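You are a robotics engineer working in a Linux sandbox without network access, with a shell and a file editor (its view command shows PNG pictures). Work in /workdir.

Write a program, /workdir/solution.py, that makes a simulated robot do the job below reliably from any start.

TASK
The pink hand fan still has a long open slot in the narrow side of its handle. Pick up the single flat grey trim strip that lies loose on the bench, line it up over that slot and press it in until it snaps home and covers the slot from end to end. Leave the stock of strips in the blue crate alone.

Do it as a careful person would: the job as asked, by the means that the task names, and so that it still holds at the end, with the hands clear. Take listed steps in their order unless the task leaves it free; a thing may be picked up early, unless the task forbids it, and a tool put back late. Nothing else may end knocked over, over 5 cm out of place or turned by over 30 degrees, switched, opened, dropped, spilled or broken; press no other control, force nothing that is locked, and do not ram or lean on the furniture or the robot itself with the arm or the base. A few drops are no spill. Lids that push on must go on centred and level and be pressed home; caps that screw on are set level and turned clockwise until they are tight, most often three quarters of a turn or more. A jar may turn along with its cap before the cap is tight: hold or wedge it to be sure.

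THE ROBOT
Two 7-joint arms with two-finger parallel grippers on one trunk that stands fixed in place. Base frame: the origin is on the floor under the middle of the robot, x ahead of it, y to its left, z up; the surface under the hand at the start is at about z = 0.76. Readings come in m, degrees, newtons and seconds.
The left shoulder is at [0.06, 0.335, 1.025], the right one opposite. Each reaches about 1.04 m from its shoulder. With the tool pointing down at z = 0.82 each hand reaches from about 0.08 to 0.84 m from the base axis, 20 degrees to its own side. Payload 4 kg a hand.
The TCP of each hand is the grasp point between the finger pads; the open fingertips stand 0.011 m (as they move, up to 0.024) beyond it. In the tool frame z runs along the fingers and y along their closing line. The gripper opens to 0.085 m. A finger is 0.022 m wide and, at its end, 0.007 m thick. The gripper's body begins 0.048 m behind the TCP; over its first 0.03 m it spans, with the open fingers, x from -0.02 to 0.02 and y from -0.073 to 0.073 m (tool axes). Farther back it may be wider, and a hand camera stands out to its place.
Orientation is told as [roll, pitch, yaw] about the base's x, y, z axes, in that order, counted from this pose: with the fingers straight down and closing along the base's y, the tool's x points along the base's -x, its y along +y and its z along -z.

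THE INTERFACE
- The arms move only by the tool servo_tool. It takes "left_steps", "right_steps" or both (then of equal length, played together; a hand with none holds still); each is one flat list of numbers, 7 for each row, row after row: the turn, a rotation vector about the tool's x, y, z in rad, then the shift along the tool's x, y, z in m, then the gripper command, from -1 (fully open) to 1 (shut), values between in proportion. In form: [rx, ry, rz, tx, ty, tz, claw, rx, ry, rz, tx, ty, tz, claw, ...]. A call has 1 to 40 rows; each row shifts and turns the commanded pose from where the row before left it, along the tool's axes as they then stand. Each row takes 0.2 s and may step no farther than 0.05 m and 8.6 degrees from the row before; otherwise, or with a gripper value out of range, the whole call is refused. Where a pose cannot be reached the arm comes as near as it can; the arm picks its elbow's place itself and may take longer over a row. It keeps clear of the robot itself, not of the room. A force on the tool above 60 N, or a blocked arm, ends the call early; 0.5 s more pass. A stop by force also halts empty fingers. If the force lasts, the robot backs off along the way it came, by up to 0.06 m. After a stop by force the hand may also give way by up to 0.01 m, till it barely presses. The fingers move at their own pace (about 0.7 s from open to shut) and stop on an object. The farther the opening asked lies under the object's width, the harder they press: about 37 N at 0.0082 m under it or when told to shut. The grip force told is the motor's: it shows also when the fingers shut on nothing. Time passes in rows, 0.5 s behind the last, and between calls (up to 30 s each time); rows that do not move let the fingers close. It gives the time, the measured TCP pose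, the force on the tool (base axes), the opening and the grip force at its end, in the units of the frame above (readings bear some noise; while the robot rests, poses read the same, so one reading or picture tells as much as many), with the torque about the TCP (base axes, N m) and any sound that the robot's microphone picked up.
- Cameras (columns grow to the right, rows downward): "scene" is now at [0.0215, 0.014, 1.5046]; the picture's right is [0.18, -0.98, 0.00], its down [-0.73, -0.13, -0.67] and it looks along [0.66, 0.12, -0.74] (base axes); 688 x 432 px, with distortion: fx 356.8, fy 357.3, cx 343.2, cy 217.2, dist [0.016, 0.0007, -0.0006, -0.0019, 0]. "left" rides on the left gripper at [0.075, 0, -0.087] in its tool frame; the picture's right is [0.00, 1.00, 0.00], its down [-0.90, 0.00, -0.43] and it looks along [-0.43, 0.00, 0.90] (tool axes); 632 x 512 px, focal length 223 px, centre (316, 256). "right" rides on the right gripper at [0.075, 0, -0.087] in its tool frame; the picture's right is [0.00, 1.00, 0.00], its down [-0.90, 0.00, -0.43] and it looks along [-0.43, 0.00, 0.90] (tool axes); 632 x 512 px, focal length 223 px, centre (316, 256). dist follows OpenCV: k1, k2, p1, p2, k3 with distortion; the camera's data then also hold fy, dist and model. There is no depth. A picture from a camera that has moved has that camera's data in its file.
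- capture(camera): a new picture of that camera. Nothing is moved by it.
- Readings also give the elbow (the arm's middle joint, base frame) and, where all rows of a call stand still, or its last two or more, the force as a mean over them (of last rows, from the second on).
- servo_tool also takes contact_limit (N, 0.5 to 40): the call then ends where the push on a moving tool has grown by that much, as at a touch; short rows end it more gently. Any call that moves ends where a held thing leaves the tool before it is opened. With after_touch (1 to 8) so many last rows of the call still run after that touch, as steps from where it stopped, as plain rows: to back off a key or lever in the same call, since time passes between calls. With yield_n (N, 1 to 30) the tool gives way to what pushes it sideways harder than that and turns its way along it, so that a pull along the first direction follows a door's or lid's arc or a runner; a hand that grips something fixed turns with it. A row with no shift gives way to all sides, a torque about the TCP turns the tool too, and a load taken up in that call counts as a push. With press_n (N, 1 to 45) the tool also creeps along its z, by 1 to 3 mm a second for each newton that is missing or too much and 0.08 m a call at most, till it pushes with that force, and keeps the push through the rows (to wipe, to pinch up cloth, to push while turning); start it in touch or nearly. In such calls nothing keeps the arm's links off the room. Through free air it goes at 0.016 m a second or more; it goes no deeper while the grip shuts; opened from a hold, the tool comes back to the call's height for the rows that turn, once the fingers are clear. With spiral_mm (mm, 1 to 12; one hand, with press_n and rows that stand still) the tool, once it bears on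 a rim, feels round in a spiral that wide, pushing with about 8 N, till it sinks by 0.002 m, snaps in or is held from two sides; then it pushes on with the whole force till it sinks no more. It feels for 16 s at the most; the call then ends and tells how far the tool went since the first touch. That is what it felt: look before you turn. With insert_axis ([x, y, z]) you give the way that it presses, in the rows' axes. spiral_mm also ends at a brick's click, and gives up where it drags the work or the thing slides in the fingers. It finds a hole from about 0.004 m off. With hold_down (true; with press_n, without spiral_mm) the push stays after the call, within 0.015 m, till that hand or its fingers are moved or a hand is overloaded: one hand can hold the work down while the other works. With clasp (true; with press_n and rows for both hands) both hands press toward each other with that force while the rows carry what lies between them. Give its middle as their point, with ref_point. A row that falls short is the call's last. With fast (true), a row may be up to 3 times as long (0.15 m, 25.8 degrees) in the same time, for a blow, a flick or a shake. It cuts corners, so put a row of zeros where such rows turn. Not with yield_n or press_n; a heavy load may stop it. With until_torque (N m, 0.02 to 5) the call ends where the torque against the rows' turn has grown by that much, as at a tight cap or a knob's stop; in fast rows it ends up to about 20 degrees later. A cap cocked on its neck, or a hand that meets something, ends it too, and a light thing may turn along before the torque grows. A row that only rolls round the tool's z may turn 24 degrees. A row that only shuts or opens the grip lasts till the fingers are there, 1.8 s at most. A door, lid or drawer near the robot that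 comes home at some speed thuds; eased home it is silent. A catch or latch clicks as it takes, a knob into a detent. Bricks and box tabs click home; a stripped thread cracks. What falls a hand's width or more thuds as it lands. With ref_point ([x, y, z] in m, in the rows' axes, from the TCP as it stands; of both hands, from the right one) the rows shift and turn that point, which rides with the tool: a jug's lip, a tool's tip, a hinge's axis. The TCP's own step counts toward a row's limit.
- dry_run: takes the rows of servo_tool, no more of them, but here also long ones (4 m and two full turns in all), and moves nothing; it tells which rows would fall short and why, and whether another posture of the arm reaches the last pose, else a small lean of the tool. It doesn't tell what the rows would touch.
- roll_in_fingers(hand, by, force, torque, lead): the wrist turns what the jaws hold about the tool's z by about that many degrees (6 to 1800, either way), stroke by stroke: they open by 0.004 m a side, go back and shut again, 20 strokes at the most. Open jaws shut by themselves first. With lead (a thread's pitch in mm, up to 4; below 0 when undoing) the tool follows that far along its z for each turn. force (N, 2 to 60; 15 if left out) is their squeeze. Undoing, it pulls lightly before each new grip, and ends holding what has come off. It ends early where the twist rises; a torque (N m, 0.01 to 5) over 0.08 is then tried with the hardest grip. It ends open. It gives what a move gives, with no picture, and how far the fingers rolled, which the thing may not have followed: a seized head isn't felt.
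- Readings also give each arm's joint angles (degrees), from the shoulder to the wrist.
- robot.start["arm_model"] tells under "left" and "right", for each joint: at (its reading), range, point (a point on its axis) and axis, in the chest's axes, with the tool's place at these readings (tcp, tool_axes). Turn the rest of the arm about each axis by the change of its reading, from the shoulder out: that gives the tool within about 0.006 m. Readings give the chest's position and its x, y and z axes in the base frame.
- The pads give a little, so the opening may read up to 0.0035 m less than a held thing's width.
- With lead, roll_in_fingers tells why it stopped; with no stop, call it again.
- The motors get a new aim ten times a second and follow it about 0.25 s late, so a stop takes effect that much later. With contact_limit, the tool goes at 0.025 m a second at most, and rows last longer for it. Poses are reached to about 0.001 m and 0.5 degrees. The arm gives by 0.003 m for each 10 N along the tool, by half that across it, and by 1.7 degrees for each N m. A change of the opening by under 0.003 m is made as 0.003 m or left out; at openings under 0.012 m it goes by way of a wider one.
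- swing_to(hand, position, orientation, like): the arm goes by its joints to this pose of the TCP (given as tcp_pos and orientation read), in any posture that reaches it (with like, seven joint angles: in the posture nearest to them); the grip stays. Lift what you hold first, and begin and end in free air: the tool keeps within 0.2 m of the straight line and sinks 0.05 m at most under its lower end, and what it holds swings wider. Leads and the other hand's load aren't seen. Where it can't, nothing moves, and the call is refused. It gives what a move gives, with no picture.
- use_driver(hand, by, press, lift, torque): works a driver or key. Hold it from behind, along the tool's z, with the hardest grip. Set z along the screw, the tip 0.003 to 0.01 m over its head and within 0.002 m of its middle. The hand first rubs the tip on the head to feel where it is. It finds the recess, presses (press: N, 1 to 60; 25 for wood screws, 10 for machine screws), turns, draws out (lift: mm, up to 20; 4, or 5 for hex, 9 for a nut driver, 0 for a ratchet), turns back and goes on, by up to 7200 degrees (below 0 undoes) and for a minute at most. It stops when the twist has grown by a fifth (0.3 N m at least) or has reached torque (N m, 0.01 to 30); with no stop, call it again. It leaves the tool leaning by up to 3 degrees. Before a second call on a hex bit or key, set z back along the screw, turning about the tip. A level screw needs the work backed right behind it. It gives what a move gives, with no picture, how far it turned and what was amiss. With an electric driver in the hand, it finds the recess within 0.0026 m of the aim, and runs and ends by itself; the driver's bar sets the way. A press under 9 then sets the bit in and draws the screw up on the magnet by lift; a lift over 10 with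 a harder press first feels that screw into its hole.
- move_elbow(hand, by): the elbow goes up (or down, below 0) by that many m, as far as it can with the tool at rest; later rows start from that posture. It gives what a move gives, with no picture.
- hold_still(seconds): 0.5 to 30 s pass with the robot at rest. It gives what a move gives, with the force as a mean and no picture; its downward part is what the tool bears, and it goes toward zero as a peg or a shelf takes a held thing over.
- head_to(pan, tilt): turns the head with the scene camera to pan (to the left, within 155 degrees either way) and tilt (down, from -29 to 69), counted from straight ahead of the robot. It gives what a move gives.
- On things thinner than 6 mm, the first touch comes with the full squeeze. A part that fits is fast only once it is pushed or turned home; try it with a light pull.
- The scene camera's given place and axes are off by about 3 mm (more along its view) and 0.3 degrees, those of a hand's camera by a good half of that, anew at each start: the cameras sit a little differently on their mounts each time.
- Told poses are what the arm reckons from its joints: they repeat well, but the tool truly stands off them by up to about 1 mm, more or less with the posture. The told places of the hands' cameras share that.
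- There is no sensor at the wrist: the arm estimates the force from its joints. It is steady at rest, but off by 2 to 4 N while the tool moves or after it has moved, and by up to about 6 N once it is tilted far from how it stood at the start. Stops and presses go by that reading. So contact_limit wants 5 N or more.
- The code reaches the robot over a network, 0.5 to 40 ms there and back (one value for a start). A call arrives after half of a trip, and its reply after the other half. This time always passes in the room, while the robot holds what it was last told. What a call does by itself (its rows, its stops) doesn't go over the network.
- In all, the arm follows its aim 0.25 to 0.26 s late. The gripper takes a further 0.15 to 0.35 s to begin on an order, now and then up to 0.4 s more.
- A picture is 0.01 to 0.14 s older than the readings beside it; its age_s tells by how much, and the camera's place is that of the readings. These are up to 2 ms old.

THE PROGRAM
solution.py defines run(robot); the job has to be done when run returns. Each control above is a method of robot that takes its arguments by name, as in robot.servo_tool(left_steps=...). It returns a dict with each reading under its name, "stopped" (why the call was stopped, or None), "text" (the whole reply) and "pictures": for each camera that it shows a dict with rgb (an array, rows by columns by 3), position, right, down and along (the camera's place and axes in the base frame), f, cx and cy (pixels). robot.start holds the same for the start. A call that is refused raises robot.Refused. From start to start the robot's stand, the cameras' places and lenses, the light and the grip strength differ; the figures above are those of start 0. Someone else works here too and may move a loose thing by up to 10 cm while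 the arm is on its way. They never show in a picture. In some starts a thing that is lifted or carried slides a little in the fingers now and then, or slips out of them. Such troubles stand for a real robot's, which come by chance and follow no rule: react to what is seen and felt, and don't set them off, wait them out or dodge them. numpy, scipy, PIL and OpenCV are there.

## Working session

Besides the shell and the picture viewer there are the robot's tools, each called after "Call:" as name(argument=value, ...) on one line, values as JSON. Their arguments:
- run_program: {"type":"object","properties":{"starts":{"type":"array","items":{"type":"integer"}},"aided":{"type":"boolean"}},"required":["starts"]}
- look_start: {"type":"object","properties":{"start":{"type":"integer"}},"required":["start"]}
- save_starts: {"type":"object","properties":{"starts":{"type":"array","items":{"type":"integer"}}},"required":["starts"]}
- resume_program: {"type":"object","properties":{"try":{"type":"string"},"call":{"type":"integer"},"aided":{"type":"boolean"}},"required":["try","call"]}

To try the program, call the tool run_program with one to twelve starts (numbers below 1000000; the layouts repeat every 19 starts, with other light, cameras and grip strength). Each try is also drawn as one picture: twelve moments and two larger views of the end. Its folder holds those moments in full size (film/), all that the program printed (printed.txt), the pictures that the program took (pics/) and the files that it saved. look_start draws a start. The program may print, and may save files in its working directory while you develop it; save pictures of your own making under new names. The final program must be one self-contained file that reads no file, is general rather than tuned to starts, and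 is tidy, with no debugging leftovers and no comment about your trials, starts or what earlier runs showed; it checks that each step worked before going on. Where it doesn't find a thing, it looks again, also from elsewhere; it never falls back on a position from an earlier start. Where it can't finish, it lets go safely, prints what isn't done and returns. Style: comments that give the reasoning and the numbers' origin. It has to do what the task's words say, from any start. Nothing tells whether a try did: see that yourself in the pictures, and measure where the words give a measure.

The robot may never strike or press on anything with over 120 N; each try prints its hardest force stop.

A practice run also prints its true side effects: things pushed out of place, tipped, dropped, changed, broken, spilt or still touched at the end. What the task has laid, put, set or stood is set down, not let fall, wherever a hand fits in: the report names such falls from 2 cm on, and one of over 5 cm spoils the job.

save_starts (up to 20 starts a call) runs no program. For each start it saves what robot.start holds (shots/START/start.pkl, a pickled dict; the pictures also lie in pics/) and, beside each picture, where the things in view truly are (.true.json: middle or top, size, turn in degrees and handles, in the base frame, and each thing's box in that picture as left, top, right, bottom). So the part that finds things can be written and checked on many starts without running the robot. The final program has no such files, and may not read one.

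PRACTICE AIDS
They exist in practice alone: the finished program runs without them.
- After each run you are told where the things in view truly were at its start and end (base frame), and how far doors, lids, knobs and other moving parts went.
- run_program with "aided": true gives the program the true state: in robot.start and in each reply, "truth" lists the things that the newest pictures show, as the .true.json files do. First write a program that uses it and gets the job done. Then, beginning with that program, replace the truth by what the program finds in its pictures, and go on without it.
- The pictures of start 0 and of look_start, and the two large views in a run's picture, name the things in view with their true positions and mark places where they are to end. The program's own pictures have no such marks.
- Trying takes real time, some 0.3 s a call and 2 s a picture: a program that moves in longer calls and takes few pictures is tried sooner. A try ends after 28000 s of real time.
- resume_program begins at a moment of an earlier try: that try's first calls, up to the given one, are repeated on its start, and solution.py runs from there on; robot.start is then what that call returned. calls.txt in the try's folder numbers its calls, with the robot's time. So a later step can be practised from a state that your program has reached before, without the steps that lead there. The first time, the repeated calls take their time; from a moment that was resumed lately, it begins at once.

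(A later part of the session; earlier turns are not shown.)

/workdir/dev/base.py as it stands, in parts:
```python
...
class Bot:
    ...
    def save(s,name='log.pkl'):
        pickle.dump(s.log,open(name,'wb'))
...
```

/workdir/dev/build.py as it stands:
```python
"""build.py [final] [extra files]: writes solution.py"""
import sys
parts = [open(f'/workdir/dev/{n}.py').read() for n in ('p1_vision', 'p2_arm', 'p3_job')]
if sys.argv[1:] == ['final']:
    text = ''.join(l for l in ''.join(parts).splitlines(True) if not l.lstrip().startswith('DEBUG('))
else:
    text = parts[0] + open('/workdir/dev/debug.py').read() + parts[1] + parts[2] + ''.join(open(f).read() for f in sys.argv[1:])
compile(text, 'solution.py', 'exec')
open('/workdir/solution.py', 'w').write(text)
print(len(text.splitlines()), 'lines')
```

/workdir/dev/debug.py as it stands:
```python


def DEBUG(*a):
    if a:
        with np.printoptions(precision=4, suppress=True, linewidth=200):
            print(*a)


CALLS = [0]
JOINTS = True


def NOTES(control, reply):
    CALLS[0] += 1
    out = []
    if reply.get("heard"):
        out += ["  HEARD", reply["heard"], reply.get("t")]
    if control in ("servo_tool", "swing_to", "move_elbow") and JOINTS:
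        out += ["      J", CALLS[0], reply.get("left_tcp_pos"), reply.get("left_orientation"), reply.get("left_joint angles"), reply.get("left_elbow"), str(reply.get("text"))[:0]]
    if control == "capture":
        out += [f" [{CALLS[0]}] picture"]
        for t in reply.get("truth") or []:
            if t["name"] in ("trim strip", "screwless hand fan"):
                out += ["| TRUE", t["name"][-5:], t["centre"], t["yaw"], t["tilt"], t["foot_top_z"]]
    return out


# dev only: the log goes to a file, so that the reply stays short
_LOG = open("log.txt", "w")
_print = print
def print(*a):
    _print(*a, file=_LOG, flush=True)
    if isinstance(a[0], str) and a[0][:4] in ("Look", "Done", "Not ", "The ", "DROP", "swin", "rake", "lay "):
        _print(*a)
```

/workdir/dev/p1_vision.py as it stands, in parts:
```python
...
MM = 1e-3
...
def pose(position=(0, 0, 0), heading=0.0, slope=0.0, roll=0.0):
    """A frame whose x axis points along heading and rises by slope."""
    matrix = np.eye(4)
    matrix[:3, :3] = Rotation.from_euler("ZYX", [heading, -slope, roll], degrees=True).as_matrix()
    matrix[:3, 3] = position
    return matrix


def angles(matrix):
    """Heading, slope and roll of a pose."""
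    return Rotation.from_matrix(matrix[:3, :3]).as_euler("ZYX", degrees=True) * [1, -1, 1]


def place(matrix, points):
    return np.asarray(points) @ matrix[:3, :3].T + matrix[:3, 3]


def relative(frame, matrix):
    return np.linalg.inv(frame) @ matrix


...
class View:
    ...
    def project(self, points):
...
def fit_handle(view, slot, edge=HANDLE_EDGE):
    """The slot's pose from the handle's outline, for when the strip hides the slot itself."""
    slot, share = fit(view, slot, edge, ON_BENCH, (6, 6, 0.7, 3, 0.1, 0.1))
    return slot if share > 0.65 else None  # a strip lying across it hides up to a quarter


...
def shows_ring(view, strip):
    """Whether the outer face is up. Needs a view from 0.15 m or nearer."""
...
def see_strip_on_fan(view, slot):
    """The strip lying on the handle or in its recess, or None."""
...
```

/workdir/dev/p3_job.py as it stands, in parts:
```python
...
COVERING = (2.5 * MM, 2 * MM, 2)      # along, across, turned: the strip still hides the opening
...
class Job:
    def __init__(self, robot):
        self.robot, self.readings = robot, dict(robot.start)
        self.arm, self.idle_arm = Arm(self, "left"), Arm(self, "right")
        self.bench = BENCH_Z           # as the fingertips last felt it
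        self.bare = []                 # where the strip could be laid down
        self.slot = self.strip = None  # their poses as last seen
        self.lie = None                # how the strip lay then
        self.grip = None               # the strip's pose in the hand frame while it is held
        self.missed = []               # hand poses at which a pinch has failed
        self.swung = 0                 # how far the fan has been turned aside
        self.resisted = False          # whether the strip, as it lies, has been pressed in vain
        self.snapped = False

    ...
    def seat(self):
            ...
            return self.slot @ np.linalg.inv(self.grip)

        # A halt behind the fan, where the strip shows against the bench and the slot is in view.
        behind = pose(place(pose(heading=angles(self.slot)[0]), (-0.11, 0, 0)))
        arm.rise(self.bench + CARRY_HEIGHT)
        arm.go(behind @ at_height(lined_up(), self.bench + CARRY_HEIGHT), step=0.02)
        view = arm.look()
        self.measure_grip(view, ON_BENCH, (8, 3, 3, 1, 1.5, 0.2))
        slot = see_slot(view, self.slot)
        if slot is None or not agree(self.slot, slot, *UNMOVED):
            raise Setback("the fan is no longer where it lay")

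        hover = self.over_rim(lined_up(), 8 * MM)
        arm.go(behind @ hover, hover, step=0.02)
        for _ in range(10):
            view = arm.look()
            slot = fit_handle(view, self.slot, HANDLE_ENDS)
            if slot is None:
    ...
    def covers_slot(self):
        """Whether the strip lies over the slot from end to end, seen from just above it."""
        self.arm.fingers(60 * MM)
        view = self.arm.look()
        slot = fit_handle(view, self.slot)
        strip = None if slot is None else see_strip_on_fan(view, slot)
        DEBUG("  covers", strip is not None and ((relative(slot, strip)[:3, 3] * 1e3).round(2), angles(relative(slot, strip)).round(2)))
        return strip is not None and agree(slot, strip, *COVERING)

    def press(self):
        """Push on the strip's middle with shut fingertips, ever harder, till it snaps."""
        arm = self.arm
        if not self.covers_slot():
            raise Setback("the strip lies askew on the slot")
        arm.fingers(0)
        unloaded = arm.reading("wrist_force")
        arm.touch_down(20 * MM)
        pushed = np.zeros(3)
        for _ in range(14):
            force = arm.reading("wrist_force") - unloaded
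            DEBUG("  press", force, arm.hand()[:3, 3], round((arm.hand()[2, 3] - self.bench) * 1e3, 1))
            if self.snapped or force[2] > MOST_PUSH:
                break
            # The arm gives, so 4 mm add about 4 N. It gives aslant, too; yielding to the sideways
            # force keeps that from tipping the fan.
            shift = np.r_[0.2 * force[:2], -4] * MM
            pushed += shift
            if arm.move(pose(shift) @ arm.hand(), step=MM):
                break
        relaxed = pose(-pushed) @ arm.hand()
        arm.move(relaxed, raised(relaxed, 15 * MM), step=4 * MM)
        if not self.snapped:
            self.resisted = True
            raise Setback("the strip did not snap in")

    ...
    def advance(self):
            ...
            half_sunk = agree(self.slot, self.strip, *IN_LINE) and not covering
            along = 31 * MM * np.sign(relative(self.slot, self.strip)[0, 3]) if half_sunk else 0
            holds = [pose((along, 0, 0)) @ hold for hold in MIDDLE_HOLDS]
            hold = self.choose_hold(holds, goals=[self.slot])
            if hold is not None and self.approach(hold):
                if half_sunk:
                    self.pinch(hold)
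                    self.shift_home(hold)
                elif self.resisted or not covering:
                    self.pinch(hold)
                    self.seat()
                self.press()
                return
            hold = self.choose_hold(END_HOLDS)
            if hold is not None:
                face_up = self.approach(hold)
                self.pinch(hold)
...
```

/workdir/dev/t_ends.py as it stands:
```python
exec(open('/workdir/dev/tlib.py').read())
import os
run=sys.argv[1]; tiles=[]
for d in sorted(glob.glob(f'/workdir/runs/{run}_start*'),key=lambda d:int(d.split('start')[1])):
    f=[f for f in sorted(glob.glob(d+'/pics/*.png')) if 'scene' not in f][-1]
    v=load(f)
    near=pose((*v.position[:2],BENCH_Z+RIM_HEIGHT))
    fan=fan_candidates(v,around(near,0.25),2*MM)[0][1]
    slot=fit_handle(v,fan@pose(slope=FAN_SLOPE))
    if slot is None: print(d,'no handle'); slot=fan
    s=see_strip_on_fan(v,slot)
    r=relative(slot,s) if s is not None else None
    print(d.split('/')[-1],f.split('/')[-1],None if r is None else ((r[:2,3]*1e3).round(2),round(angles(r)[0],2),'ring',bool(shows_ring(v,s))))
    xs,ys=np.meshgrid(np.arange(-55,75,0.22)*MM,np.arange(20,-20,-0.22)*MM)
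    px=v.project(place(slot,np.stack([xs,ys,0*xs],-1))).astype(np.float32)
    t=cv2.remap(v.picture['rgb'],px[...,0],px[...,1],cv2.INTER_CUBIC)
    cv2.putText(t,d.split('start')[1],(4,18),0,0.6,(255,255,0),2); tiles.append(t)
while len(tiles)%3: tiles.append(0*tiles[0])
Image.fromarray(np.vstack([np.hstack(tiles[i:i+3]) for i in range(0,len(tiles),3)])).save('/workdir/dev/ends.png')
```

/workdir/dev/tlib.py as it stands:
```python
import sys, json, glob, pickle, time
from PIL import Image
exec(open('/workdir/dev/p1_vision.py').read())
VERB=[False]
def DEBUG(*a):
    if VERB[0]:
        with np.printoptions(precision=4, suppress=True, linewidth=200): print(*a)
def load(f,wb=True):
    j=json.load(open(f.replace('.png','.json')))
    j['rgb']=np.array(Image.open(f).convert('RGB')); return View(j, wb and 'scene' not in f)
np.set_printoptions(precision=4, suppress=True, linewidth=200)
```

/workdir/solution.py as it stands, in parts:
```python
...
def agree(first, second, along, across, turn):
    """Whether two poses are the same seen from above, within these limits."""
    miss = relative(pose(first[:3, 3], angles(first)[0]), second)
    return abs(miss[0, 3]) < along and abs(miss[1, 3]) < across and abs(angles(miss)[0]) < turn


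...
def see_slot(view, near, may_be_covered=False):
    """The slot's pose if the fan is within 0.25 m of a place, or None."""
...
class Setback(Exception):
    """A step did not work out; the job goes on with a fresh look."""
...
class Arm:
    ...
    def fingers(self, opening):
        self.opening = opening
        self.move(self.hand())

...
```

```bash
cd /workdir && python3 dev/t_ends.py 049 ; cp dev/ends.png /tmp/e47.png; python3 dev/t_ends.py 050; python3 -c "
from PIL import Image; import numpy as np
Image.fromarray(np.vstack([np.array(Image.open(f)) for f in ('/tmp/e47.png','dev/ends.png')])).save('dev/ends.png')"
cat > dev/t_seq.py <<'E'
exec(open('/workdir/dev/tlib.py').read())
d='/workdir/runs/'+sys.argv[1]; tiles=[]
slot0=pose((0.8045,-0.076,0.8024),-18,3.2)
for f in [f for f in sorted(glob.glob(d+'/pics/*.png')) if 'scene' not in f and '/000' not in f]:
    v=load(f)
    slot=fit_handle(v,slot0)
    ok=slot is not None
    if not ok: slot=slot0
    s=see_strip_on_fan(v,slot) if ok else None
    r=relative(slot,s) if s is not None else None
    print(f.split('/')[-1],(relative(slot,pose(v.position))[:3,3]*1e3).round(),ok,None if r is None else ((r[:3,3]*1e3).round(1),round(angles(r)[0],1),bool(shows_ring(v,s))))
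    xs,ys=np.meshgrid(np.arange(-65,75,0.4)*MM,np.arange(20,-20,-0.4)*MM)
    px=v.project(place(slot,np.stack([xs,ys,0*xs],-1))).astype(np.float32)
    t=cv2.remap(v.picture['rgb'],px[...,0],px[...,1],cv2.INTER_CUBIC)
    cv2.putText(t,f.split('/')[-1][:5],(4,14),0,0.5,(255,255,0),1); tiles.append(t)
while len(tiles)%5: tiles.append(0*tiles[0])
Image.fromarray(np.vstack([np.hstack(tiles[i:i+5]) for i in range(0,len(tiles),5)])).save('/workdir/pics/seq.png')
E
python3 dev/t_seq.py 050_start92058
```

```text
049_start120031 064_left.png (array([0.04, 0.08]), np.float64(0.34), 'ring', True)
049_start125040 054_left.png (array([-0.08, -0.11]), np.float64(0.5), 'ring', True)
049_start230032 120_left.png (array([-0.35, -0.  ]), np.float64(0.32), 'ring', True)
049_start235041 054_left.png (array([-0.27, -0.04]), np.float64(-0.01), 'ring', True)
049_start340033 057_left.png (array([-0.28, -0.04]), np.float64(-0.32), 'ring', True)
049_start345042 122_left.png (array([-0.23, -0.06]), np.float64(-0.13), 'ring', True)
049_start450034 055_left.png (array([-0.28,  0.04]), np.float64(0.26), 'ring', True)
049_start560035 062_left.png (array([-0.41,  0.05]), np.float64(-0.09), 'ring', True)
049_start670036 054_left.png (array([-0.35, -0.1 ]), np.float64(0.3), 'ring', True)
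049_start780037 117_left.png (array([-0.54, -0.06]), np.float64(-0.02), 'ring', True)
049_start890038 056_left.png (array([-0.39,  0.04]), np.float64(-0.21), 'ring', True)
049_start910039 055_left.png (array([-0.37,  0.04]), np.float64(0.25), 'ring', True)
050_start4051 057_left.png (array([-0.42, -0.04]), np.float64(-0.41), 'ring', True)
050_start15052 115_left.png (array([-0.19,  0.02]), np.float64(0.1), 'ring', True)
050_start26053 054_left.png (array([-0.05, -0.07]), np.float64(-0.25), 'ring', True)
050_start37054 061_left.png (array([-0.32, -0.05]), np.float64(-0.46), 'ring', True)
050_start48055 054_left.png (array([-0.41, -0.03]), np.float64(0.17), 'ring', True)
050_start59056 054_left.png (array([-0.29, -0.12]), np.float64(0.08), 'ring', True)
050_start81057 057_left.png (array([-0.33,  0.09]), np.float64(0.3), 'ring', True)
050_start92058 298_left.png (array([-0.35,  0.05]), np.float64(0.27), 'ring', True)
050_start103059 068_left.png (array([-0.32, -0.  ]), np.float64(0.23), 'ring', True)
050_start214060 056_left.png (array([-0.39, -0.05]), np.float64(0.38), 'ring', True)
050_start325061 115_left.png (array([-0.21, -0.02]), np.float64(0.01), 'ring', True)
050_start436062 068_left.png (array([-0.36,  0.05]), np.float64(-0.24), 'ring', True)
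008_left.png [-39.  14. 201.] True None
010_left.png [-153.  102.  206.] True None
013_left.png [-102.   80.  167.] True None
017_left.png [-106.   80.  116.] True None
033_left.png [-37.   7. 195.] True None
037_left.png [-129.   45.  206.] True None
039_left.png [-67.  51. 163.] True None
043_left.png [-71.  51. 114.] True None
046_left.png [-109.  116.  166.] True None
050_left.png [-112.  117.  115.] True None
068_left.png [-34.  10. 197.] True None
071_left.png [-272.  102.  213.] False None
073_left.png [-229.   60.  173.] False None
077_left.png [-233.   63.  122.] False None
089_left.png [-96.  -0. 169.] True None
091_left.png [ 18.   0. 146.] False None
094_left.png [ 19.  -1. 141.] False None
100_left.png [ 18.  -0. 141.] False None
111_left.png [-37.   8. 200.] True (array([0.1, 0.3, 1.5]), np.float64(2.0), True)
113_left.png [-35.   9. 200.] True (array([0. , 0.3, 1.8]), np.float64(1.9), True)
116_left.png [ 17.   2. 202.] True (array([-0.5,  0.3,  1.7]), np.float64(2.5), True)
119_left.png [ 13.   1. 154.] True (array([-0.6,  0.3,  0.7]), np.float64(2.8), True)
121_left.png [ 13.   2. 154.] True (array([-0.5,  0.3,  1. ]), np.float64(2.5), True)
125_left.png [-35.   9. 199.] True (array([0. , 0.3, 1.5]), np.float64(1.9), True)
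127_left.png [-35.   8. 198.] True (array([-0. ,  0.3,  1.9]), np.float64(1.9), True)
130_left.png [ 17.  -0. 204.] True (array([-0.4,  0.3,  2.1]), np.float64(2.7), True)
133_left.png [ 15.   1. 153.] True (array([-1.2,  0.3,  4.5]), np.float64(2.4), True)
135_left.png [ 15.   1. 152.] True (array([-0.3,  0.4,  1.1]), np.float64(2.8), True)
139_left.png [-34.   7. 200.] True (array([0. , 0.3, 1.5]), np.float64(2.1), True)
141_left.png [-37.   9. 199.] True (array([-0. ,  0.3,  1.9]), np.float64(1.9), True)
143_left.png [ 16.   0. 204.] True (array([-1.3,  0.1,  3.9]), np.float64(3.3), True)
147_left.png [ 13.   1. 156.] True (array([-0.5,  0.3,  0.9]), np.float64(2.5), True)
149_left.png [ 13.   1. 155.] True (array([-0.6,  0.4,  1.4]), np.float64(2.8), True)
153_left.png [-36.   7. 199.] True (array([0.1, 0.3, 2.4]), np.float64(2.3), True)
155_left.png [-34.   7. 199.] True (array([0.1, 0.3, 1.4]), np.float64(2.0), True)
157_left.png [ 17.   2. 203.] True (array([-0.7,  0.4,  2.5]), np.float64(2.7), True)
160_left.png [ 13.   1. 154.] True (array([-0.6,  0.3,  0.5]), np.float64(2.4), True)
163_left.png [ 13.   1. 153.] True (array([-0.5,  0.3,  1.2]), np.float64(2.5), True)
166_left.png [-36.   8. 199.] True (array([-0. ,  0.3,  2.1]), np.float64(1.9), True)
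169_left.png [-34.   8. 198.] True (array([0.1, 0.3, 1.6]), np.float64(1.9), True)
171_left.png [ 16.   1. 203.] True (array([-1.3,  0. ,  3.3]), np.float64(3.4), False)
174_left.png [ 13.   0. 155.] True (array([-0.6,  0.4,  0.7]), np.float64(2.7), True)
176_left.png [ 13.   1. 155.] True (array([-0.4,  0.3,  0.8]), np.float64(2.6), True)
181_left.png [-34.  10. 201.] True (array([0.1, 0.3, 1.7]), np.float64(2.0), True)
183_left.png [-34.   8. 200.] True (array([0. , 0.3, 1.9]), np.float64(2.0), True)
185_left.png [ 16.   0. 202.] True (array([-1.2,  0.2,  3.8]), np.float64(3.1), True)
189_left.png [ 14.   2. 153.] True (array([-0.4,  0.4,  1.3]), np.float64(2.6), True)
191_left.png [ 14.   2. 153.] True (array([-0.5,  0.4,  1.1]), np.float64(2.7), True)
194_left.png [-36.   9. 200.] True (array([-0. ,  0.3,  1.9]), np.float64(2.0), True)
197_left.png [-35.   9. 199.] True (array([-0.1,  0.3,  1.5]), np.float64(2.0), True)
199_left.png [ 17.  -0. 203.] True (array([-1.2,  0. ,  3.6]), np.float64(3.4), False)
202_left.png [ 14.   1. 155.] True (array([-0.5,  0.3,  0.7]), np.float64(2.5), True)
204_left.png [ 14.   1. 155.] True (array([-0.4,  0.3,  1. ]), np.float64(2.6), True)
208_left.png [-34.  10. 199.] True (array([-0. ,  0.3,  1.8]), np.float64(1.9), True)
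210_left.png [-36.   8. 200.] True (array([-0.1,  0.3,  1.9]), np.float64(2.0), True)
212_left.png [ 17.   0. 202.] True (array([-0.8,  0.2,  2.5]), np.float64(3.0), True)
215_left.png [ 14.   1. 153.] True (array([-0.7,  0.3,  1.3]), np.float64(3.1), True)
230_left.png [-35.   8. 200.] True None
233_left.png [-143.    9.  205.] True None
235_left.png [-126.  -47.  167.] False None
238_left.png [-127.  -46.  117.] True None
255_left.png [-33.   9. 198.] True None
257_left.png [-273.  104.  212.] False None
259_left.png [-231.   38.  173.] False None
262_left.png [-236.   36.  123.] False None
273_left.png [-94.  -2. 170.] True None
275_left.png [ 19.  -1. 147.] False None
277_left.png [ 21.  -2. 141.] False None
280_left.png [ 22.  -1. 142.] False None
284_left.png [ 23.   1. 154.] True (array([-0.5,  0.1,  0.3]), np.float64(0.4), True)
298_left.png [ 24.   1. 154.] True (array([-0.3,  0. , -0. ]), np.float64(0.3), True)
```

View /workdir/dev/ends.png

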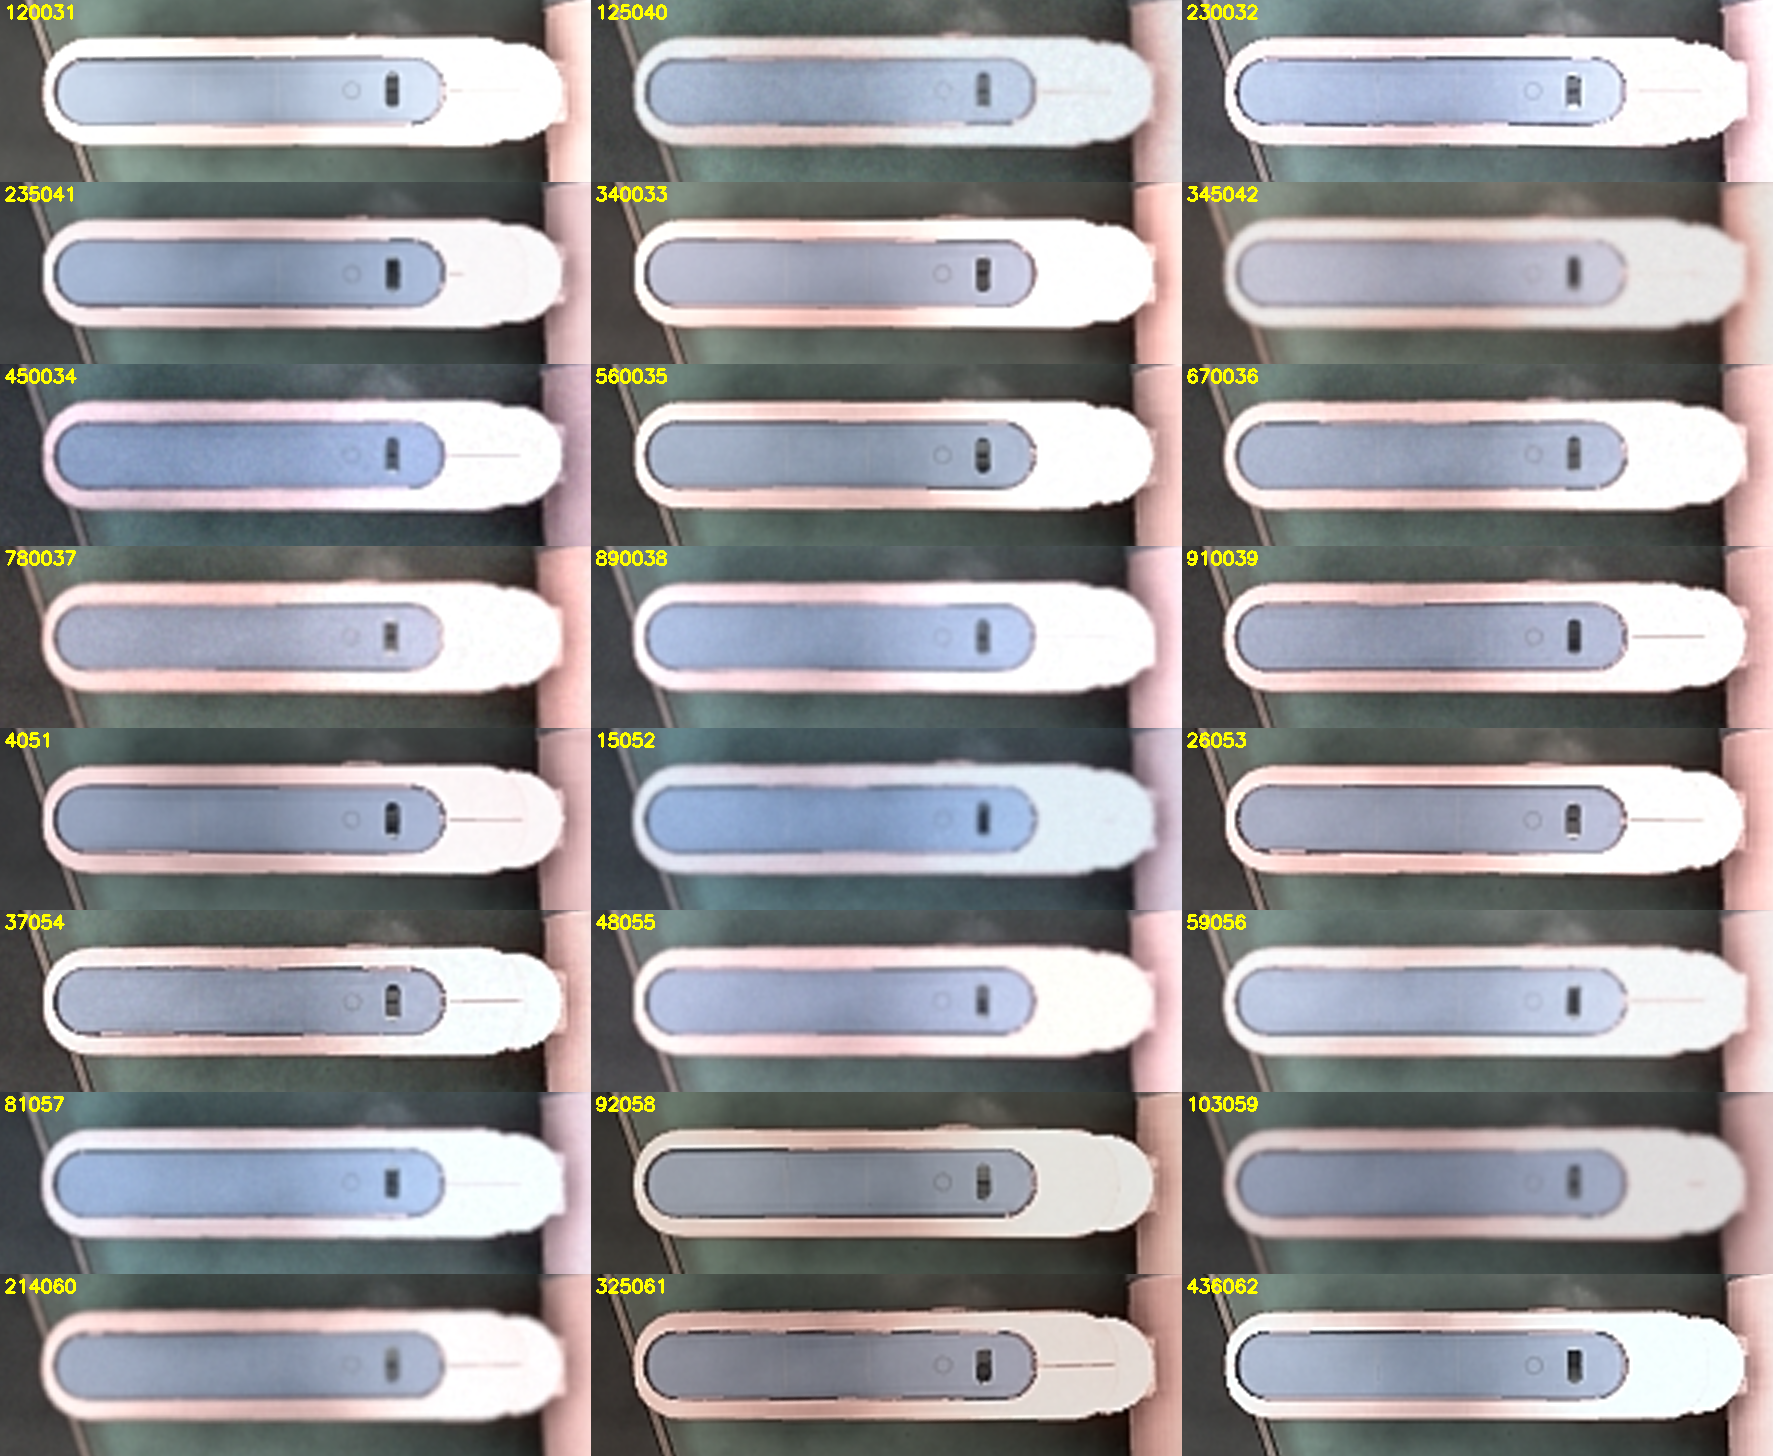

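View /workdir/pics/seq.png

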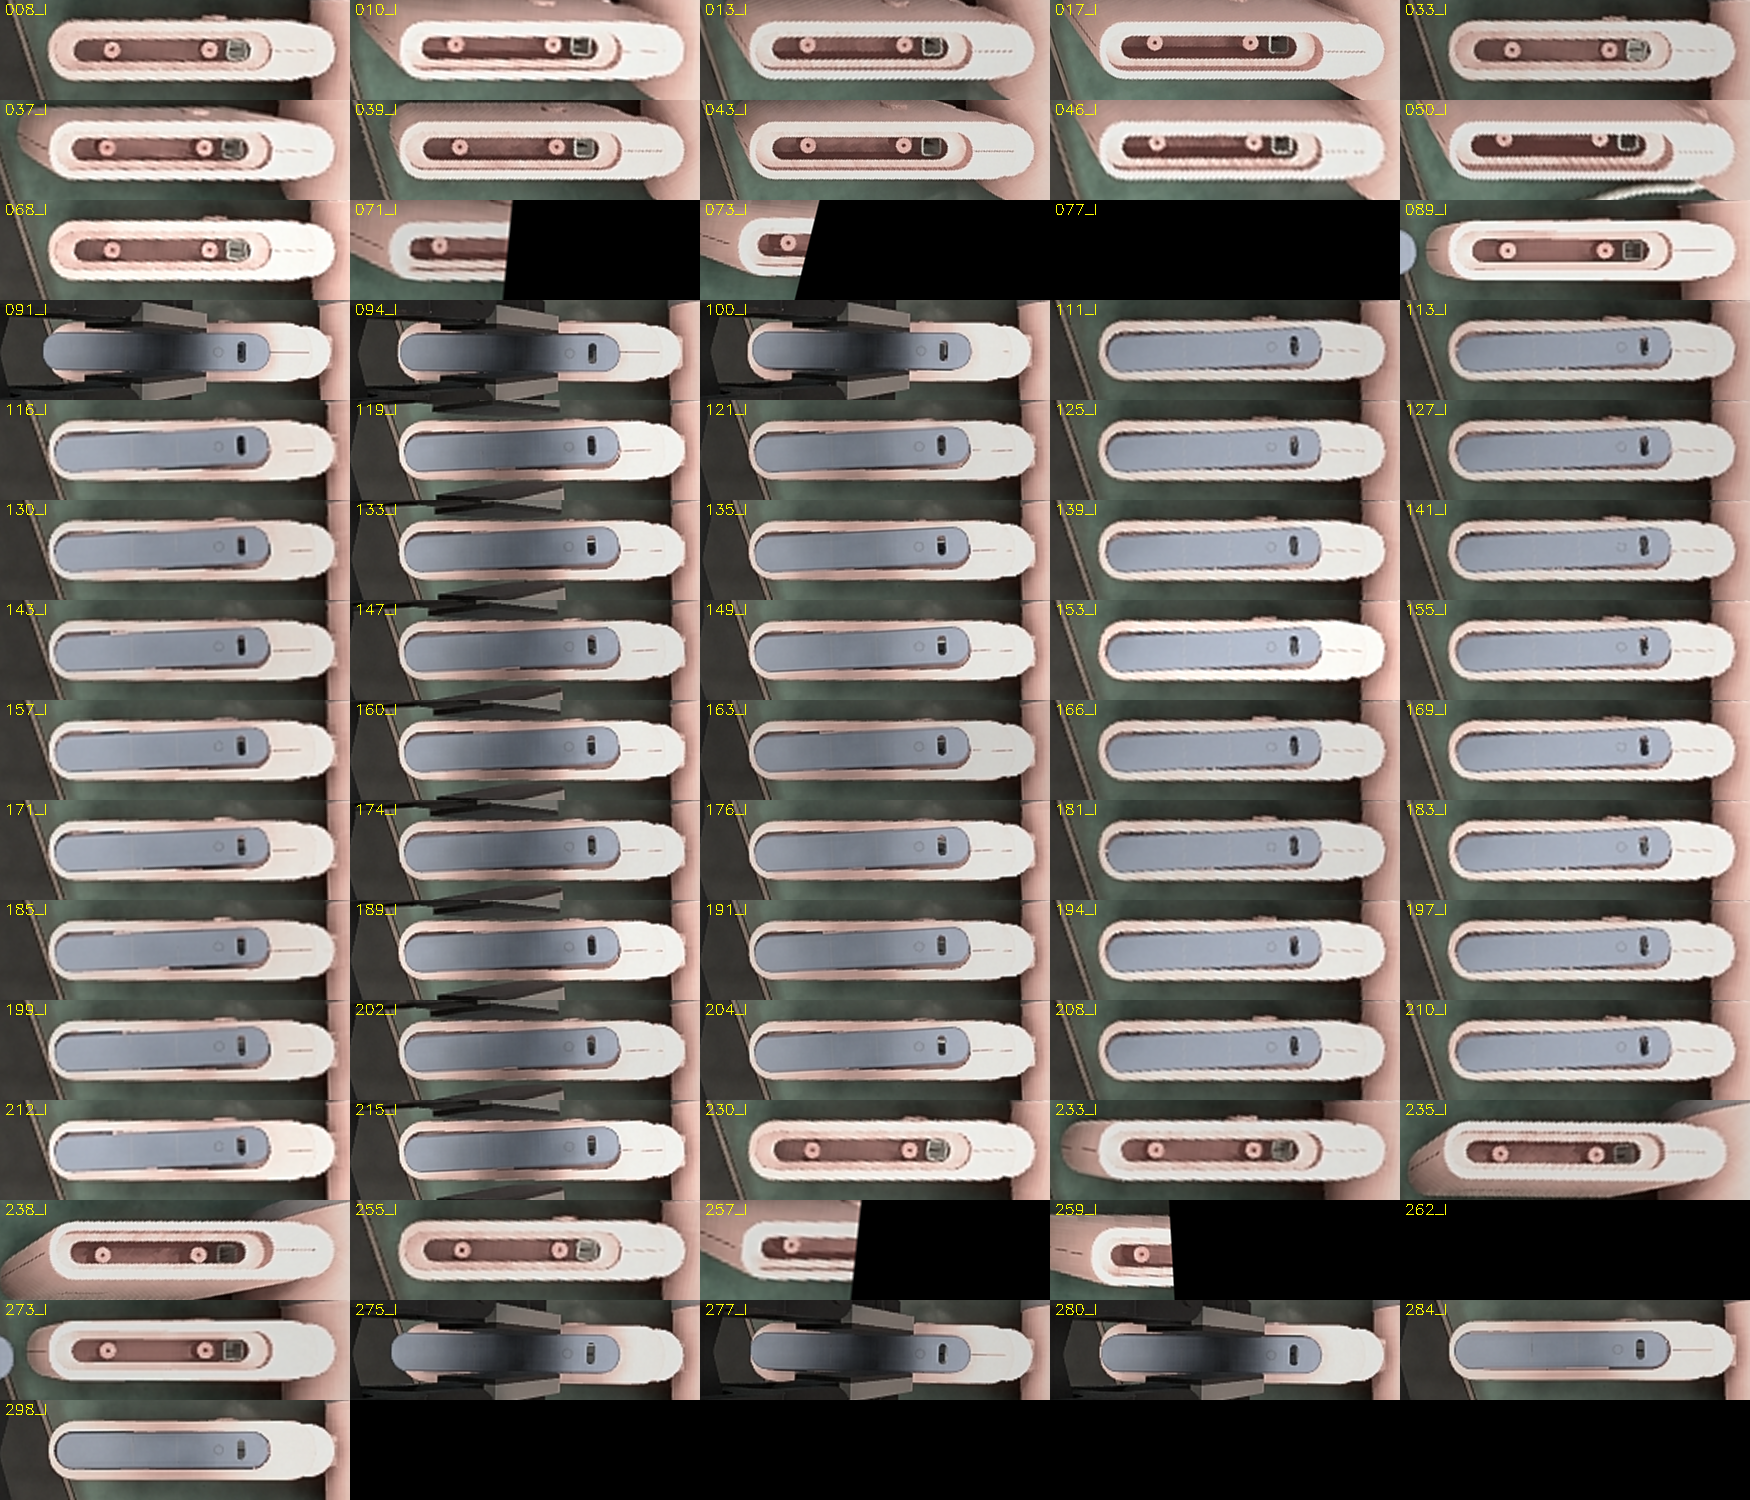

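```bash
cd /workdir && python3 - <<'E'
p='dev/p3_job.py'; s=open(p).read()
def rep(a,b):
    global s
    assert s.count(a)==1,a
    s=s.replace(a,b)
rep('''        self.resisted = False          # whether the strip, as it lies, has been pressed in vain
''','''        self.misplaced = False         # seen askew from close by, or pressed in vain, as it lies
''')
rep('''        self.resisted = False
        arm.fingers(9''','''        self.misplaced = False
        arm.fingers(9''')
rep('''"""Whether the strip lies over the slot from end to end, seen from just above it."""''','''"""Whether the strip lies over the slot from end to end; None if it is not made out."""''')
rep('''return strip is not None and agree(slot, strip, *COVERING)''','''return None if strip is None else agree(slot, strip, *COVERING)''')
rep('''        if not self.covers_slot():
            raise Setback("the strip lies askew on the slot")
''','''        covers = self.covers_slot()
        if covers is None:
            raise Setback("the strip is not made out on the slot")
        if not covers:
            self.misplaced = True
            raise Setback("the strip lies askew on the slot")
''')
rep('''            self.resisted = True
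''','''            self.misplaced = True
''')
rep('''elif self.resisted or not covering:''','''elif self.misplaced or not covering:''')
rep('''        slot = see_slot(view, self.slot)
        if slot is None or''','''        slot = see_slot(view, self.slot, may_be_covered=True)
        if slot is None or''')
open(p,'w').write(s)
E
python3 dev/build.py; grep -n resisted solution.py; sed -n '84,104p' runs/050_start92058/calls.txt
```

```text
1132 lines
84 135.6 s servo_tool
85 136.7 s servo_tool
86 138.0 s servo_tool
87 138.8 s servo_tool
88 144.2 s servo_tool
89 148.7 s servo_tool
90 148.7 s capture
91 151.4 s servo_tool
92 151.4 s capture
93 153.8 s servo_tool
94 153.8 s capture
95 157.2 s servo_tool
96 158.4 s servo_tool
97 158.4 s capture
98 160.1 s servo_tool
99 160.1 s capture
100 166.2 s servo_tool
101 170.6 s servo_tool
102 170.7 s capture
103 173.3 s servo_tool
104 173.3 s capture
```

Call:
resume_program(try="050_start92058", call=100)

```text
start 92058: the program ran to its end; ended at 359 s after 133 calls; force stops 0; side effects: none; picture: runs/051_start92058/film.png
truly, at the start (base frame, m): screwless hand fan middle [0.813, -0.079, 0.783], turned -18.0 degrees; charging cable middle [0.814, -0.17, 0.763]
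truly, at the end (base frame, m): screwless hand fan middle [0.817, -0.076, 0.783], turned -20.0 degrees
truly, parts that move: fan head turns from 0 (shut) to 80 (open) degrees: 0 at the start, 0 to 0.9 on the way, 0.6 at the end; driver bit turns from 0 (shut) to 360 (open) degrees: -0 at the start, -0 to -0 on the way, -0 at the end; fan button slides from 0 (shut) to 1 (open) mm: -0 at the start, -0 to -0 on the way, -0 at the end
Looking again: stopped in row 6 (left hand): the held thing left the tool; the commanded pose is now the measured one
Looking again: stopped in row 7 (left hand): the held thing left the tool; the commanded pose is now the measured one
Looking again: the fingers missed the strip
Looking again: the strip does not sit right in the fingers
Done: the strip has snapped home and covers the slot.
```

```bash
cd /workdir && grep -v '^      J' runs/051_start92058/log.txt | grep -v 'flat?\|fit 132 grey\|  press\|  fan?' | cut -c1-190 | head -120
```

```text
 [4] picture
 [6] picture
    fit 120 red 0.45 [-7.1   1.53  9.94  0.07  0.02 -0.    0.43]
    fit 152 grey 0.95 [ 2.69  0.19 -1.47  1.28 -0.03 -0.   -0.06]
 [8] picture
  on fan? strip_t 0.85 [ 0.8047 -0.0768  0.8031] -15.722856677483003
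    fit 132 bluish 0.77 [-1.85  0.13  1.73  0.27 -0.13  0.    0.3 ]
    cutout [161.  -0.]
found on the fan [ 0.8028 -0.0761  0.8048] [-15.4391   3.033   -0.2511] slot [ 0.8037 -0.0768  0.8011] [-18.7229   3.1693  -0.0737]
hold left [ 0. 32. -0.]
 [10] picture
  on fan? strip_t 0.86 [ 0.8047 -0.0768  0.8031] -15.722856677483003
    fit 132 bluish 0.63 [-1.84  0.21  1.13  0.58 -0.07 -0.02  0.52]
    cutout [119.  -1.]
    fit 120 red 0.37 [ 4.24 -0.49  6.14  0.06  0.   -0.    0.41]
    fit 120 red 0.49 [ 7.53 -3.55  5.64  6.77 -0.07  0.02  1.07]
 [13] picture
  on fan? strip_t 0.77 [ 0.8047 -0.0768  0.8031] -15.722856677483003
    fit 132 bluish 0.92 [-0.98  0.13 -0.9  -0.38  0.04 -0.01  0.38]
    cutout [125.   0.]
    ring 0.12
  landed [ 0.34  0.37 -0.25] 0.24
  landed [ 0.41 -0.45  1.05] 0.24
  landed [0.33 0.01 0.55] -0.26
  landed [-0.47 -0.84  0.35] -0.26
  landed [-0.48 -0.39 -0.45] 0.14
  landed [-0.03  0.57 -0.15] 0.14
  pinched 0.0141 19.1 bench 0.76
  stopped: stopped in row 6 (left hand): the held thing left the tool; the commanded pose is now the measured o [ 0.7002 -0.0418  0.8251]
Looking again: stopped in row 6 (left hand): the held thing left the tool; the commanded pose is now the measured one
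  unwind [ -9.4   5.7   4.8  99.2  -0.7  75.1 114.2] [ -9.9   5.8   3.6  99.   -0.2  75.1 113.6]
 [28] picture
    fit 120 red 1.0 [-0.21 -0.12 -1.44  0.11  0.   -0.    0.06]
 [30] picture
    cutout [ -0. 175.]
found flat [ 0.6972 -0.075   0.7611] [-35.5523  -0.0185  -0.0058] slot [ 0.8035 -0.0768  0.801 ] [-18.6385   3.2009  -0.0083]
hold left [-0. 32. -0.]
 [32] picture
    cutout [  0. 153.]
    fit 120 red 1.0 [-1.19  0.14 -1.   -1.12 -0.01 -0.    0.05]
 [35] picture
    cutout [ -1. 149.]
    ring 0.121
  stopped: stopped in row 17 (left hand): the force on the tool changed by as much as was asked; the commanded  [ 0.6971 -0.0755  0.7596]
  stopped: stopped in row 6 (left hand): the force on the tool changed by as much as was asked; the commanded p [ 0.6971 -0.0754  0.7596]
  pinched 0.0143 18.6 bench 0.7596236895121299
 [45] picture
    fit 80 grey 0.99 [-0.65 -0.77 -1.05 -0.36  0.58 -0.02  0.29]
  grip [ 0.6353  0.779  -0.9543] [ 0.3461 31.4191  0.0218]
    fit 120 red 1.0 [ 0.22 -0.1  -2.37  0.21  0.03 -0.    0.12]
  stopped: stopped in row 7 (left hand): the held thing left the tool; the commanded pose is now the measured o [ 0.8031 -0.0755  0.8098]
Looking again: stopped in row 7 (left hand): the held thing left the tool; the commanded pose is now the measured one
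  unwind [ -3.1   5.5  11.2  98.9  -0.9  75.6 114.4] [ -9.9   5.8   3.6  99.   -0.2  75.1 113.6]
 [50] picture
    fit 120 red 0.45 [-8.47  0.95 11.96  0.28  0.02  0.    0.34]
    fit 152 grey 0.93 [ 3.42 -0.03 -0.41  1.5   0.01 -0.   -0.05]
 [52] picture
    cutout [-8. -5.]
    cutout [1. 1.]
  on fan? strip_t 0.84 [ 0.7817 -0.0701  0.8027] -21.495074520512084
    fit 132 bluish 0.8 [ 0.53 -0.14 -0.12 -1.09  0.03  0.    0.25]
    cutout [160.   1.]
found on the fan [ 0.7822 -0.0704  0.8013] [-22.5901   3.2354   0.1495] slot [ 0.8047 -0.0761  0.8007] [-18.4951   3.2043  -0.0843]
hold left [-0. 32.  0.]
 [54] picture
  on fan? strip_t 0.85 [ 0.7817 -0.0701  0.8027] -21.495074520512084
    fit 132 bluish 0.88 [ 0.59  0.08  0.56 -0.98 -0.08  0.01  0.14]
    cutout [120.  -1.]
    fit 120 red 0.37 [ 2.74 -0.79  5.1   0.27  0.   -0.    0.02]
    fit 120 red 0.48 [ 7.33 -3.32  5.6   6.42 -0.08  0.02  1.05]
 [57] picture
  on fan? strip_t 0.77 [ 0.7817 -0.0701  0.8027] -21.495074520512084
    fit 132 bluish 0.95 [ 0.33 -0.04  0.43 -1.09 -0.09  0.01  0.24]
    cutout [125.  -1.]
    ring 0.135
  landed [-0.52 -0.38 -0.41] -0.01
  landed [-0.5   0.68  0.12] 0.29
  pinched 0.0136 18.0 bench 0.7596236895121299
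Looking again: the fingers missed the strip
  unwind [  0.2   6.   15.7  98.8  -1.8  75.6 116.1] [ -9.9   5.8   3.6  99.   -0.2  75.1 113.6]
 [64] picture
    fit 120 red 0.47 [-7.71  0.86 11.05  0.46  0.02 -0.    0.43]
    fit 152 grey 0.91 [ 2.6  -1.5   0.02  1.5   0.01  0.   -0.06]
 [66] picture
    cutout [-2.  0.]
    cutout [ 1. -1.]
    cutout [31. -1.]
  on fan? strip_t 0.83 [ 0.7817 -0.0713  0.8029] -21.500066908376393
    fit 132 bluish 0.8 [ 0.71  0.1  -0.23 -1.13  0.04 -0.    0.29]
    cutout [124.   1.]
found on the fan [ 0.7824 -0.0715  0.8014] [-22.6322   3.2464   0.1456] slot [ 0.8047 -0.0763  0.8009] [-18.5001   3.2084  -0.0825]
hold left [ 0. 32.  0.]
 [68] picture
  on fan? strip_t 0.85 [ 0.7827 -0.0713  0.8029] -21.500066908376393
    fit 132 bluish 0.89 [-0.4   0.19 -0.33 -1.28  0.07  0.01  0.47]
    cutout [124.  -1.]
    fit 120 red 0.37 [ 1.2  -0.63  4.8  -0.97  0.   -0.    0.05]
    fit 120 red 0.4 [ 4.23  2.61  3.84  6.79 -0.03  0.    0.15]
 [71] picture
  on fan? strip_t 0.75 [ 0.7817 -0.0713  0.8029] -21.500066908376393
    fit 132 bluish 0.8 [ 0.3   0.21  0.59 -0.92 -0.02  0.02  0.11]
    cutout [114.  -2.]
    ring 0.145
  landed [ 0.25  0.73 -0.66] -0.08
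  landed [-0.5  -0.17 -0.72] 0.22
  landed [-0.07  0.17  0.39] -0.28
  landed [ 0.12 -0.39  0.23] -0.08
  pinched 0.0141 18.6 bench 0.7596236895121299
  stopped: stopped in row 1 (left hand): the held thing left the tool; the commanded pose is now the measured o [ 0.782  -0.0722  0.8028]
 [81] picture
    fit 80 grey 0.15 [-4.34  1.29  0.49 -4.21  0.2  -0.   -0.54]
Looking again: the strip does not sit right in the fingers
  unwind [  3.1   5.4  19.   99.9  -2.3  74.9 116.1] [ -9.9   5.8   3.6  99.   -0.2  75.1 113.6]
 [85] picture
    fit 120 red 0.44 [-8.88  0.97 13.54 -0.29  0.02  0.    0.35]
    fit 152 grey 0.95 [ 3.61  0.4  -0.16 -0.3   0.01 -0.   -0.08]
 [87] picture
    cutout [-1.  2.]
    cutout [-0.  1.]
  on fan? strip_t 0.84 [ 0.7842 -0.0662  0.8029] -23.298818276741873
```

```bash
cd /workdir && cat > dev/x_askew.py <<'E'


_fs = Job.find_strip
def _find_strip(self):
    lie, strip = _fs(self)
    if lie == "on the fan" and agree(self.slot, strip, 3 * MM, 2 * MM, 4):
        r = relative(self.slot, strip)
        strip = self.slot @ pose(r[:3, 3], np.clip(angles(r)[0], -1.9, 1.9))
    return lie, strip
Job.find_strip = _find_strip
E
python3 dev/build.py dev/x_askew.py
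```

```text
1142 lines
```

Call:
resume_program(try="050_start92058", call=100)

```text
start 92058: the program ran to its end; ended at 454 s after 162 calls; force stops 0; side effects: none; picture: runs/052_start92058/film.png
truly, at the start (base frame, m): screwless hand fan middle [0.813, -0.079, 0.783], turned -18.0 degrees; charging cable middle [0.814, -0.17, 0.763]
truly, at the end (base frame, m): screwless hand fan middle [0.834, -0.046, 0.783], turned -40.0 degrees
truly, parts that move: fan head turns from 0 (shut) to 80 (open) degrees: 0.9 at the start, 0.6 to 0.9 on the way, 0.6 at the end; driver bit turns from 0 (shut) to 360 (open) degrees: -0 at the start, -0 to -0 on the way, -0 at the end
Looking again: the strip is no longer where it lay
lay down False [0.61 0.09 0.77]
Looking again: stopped in row 9 (left hand): the held thing left the tool; the commanded pose is now the measured one
Looking again: the fingers missed the strip
Looking again: the fingers missed the strip
swing -21.0
lay down True [0.61   0.09   0.7695]
Done: the strip has snapped home and covers the slot.
```

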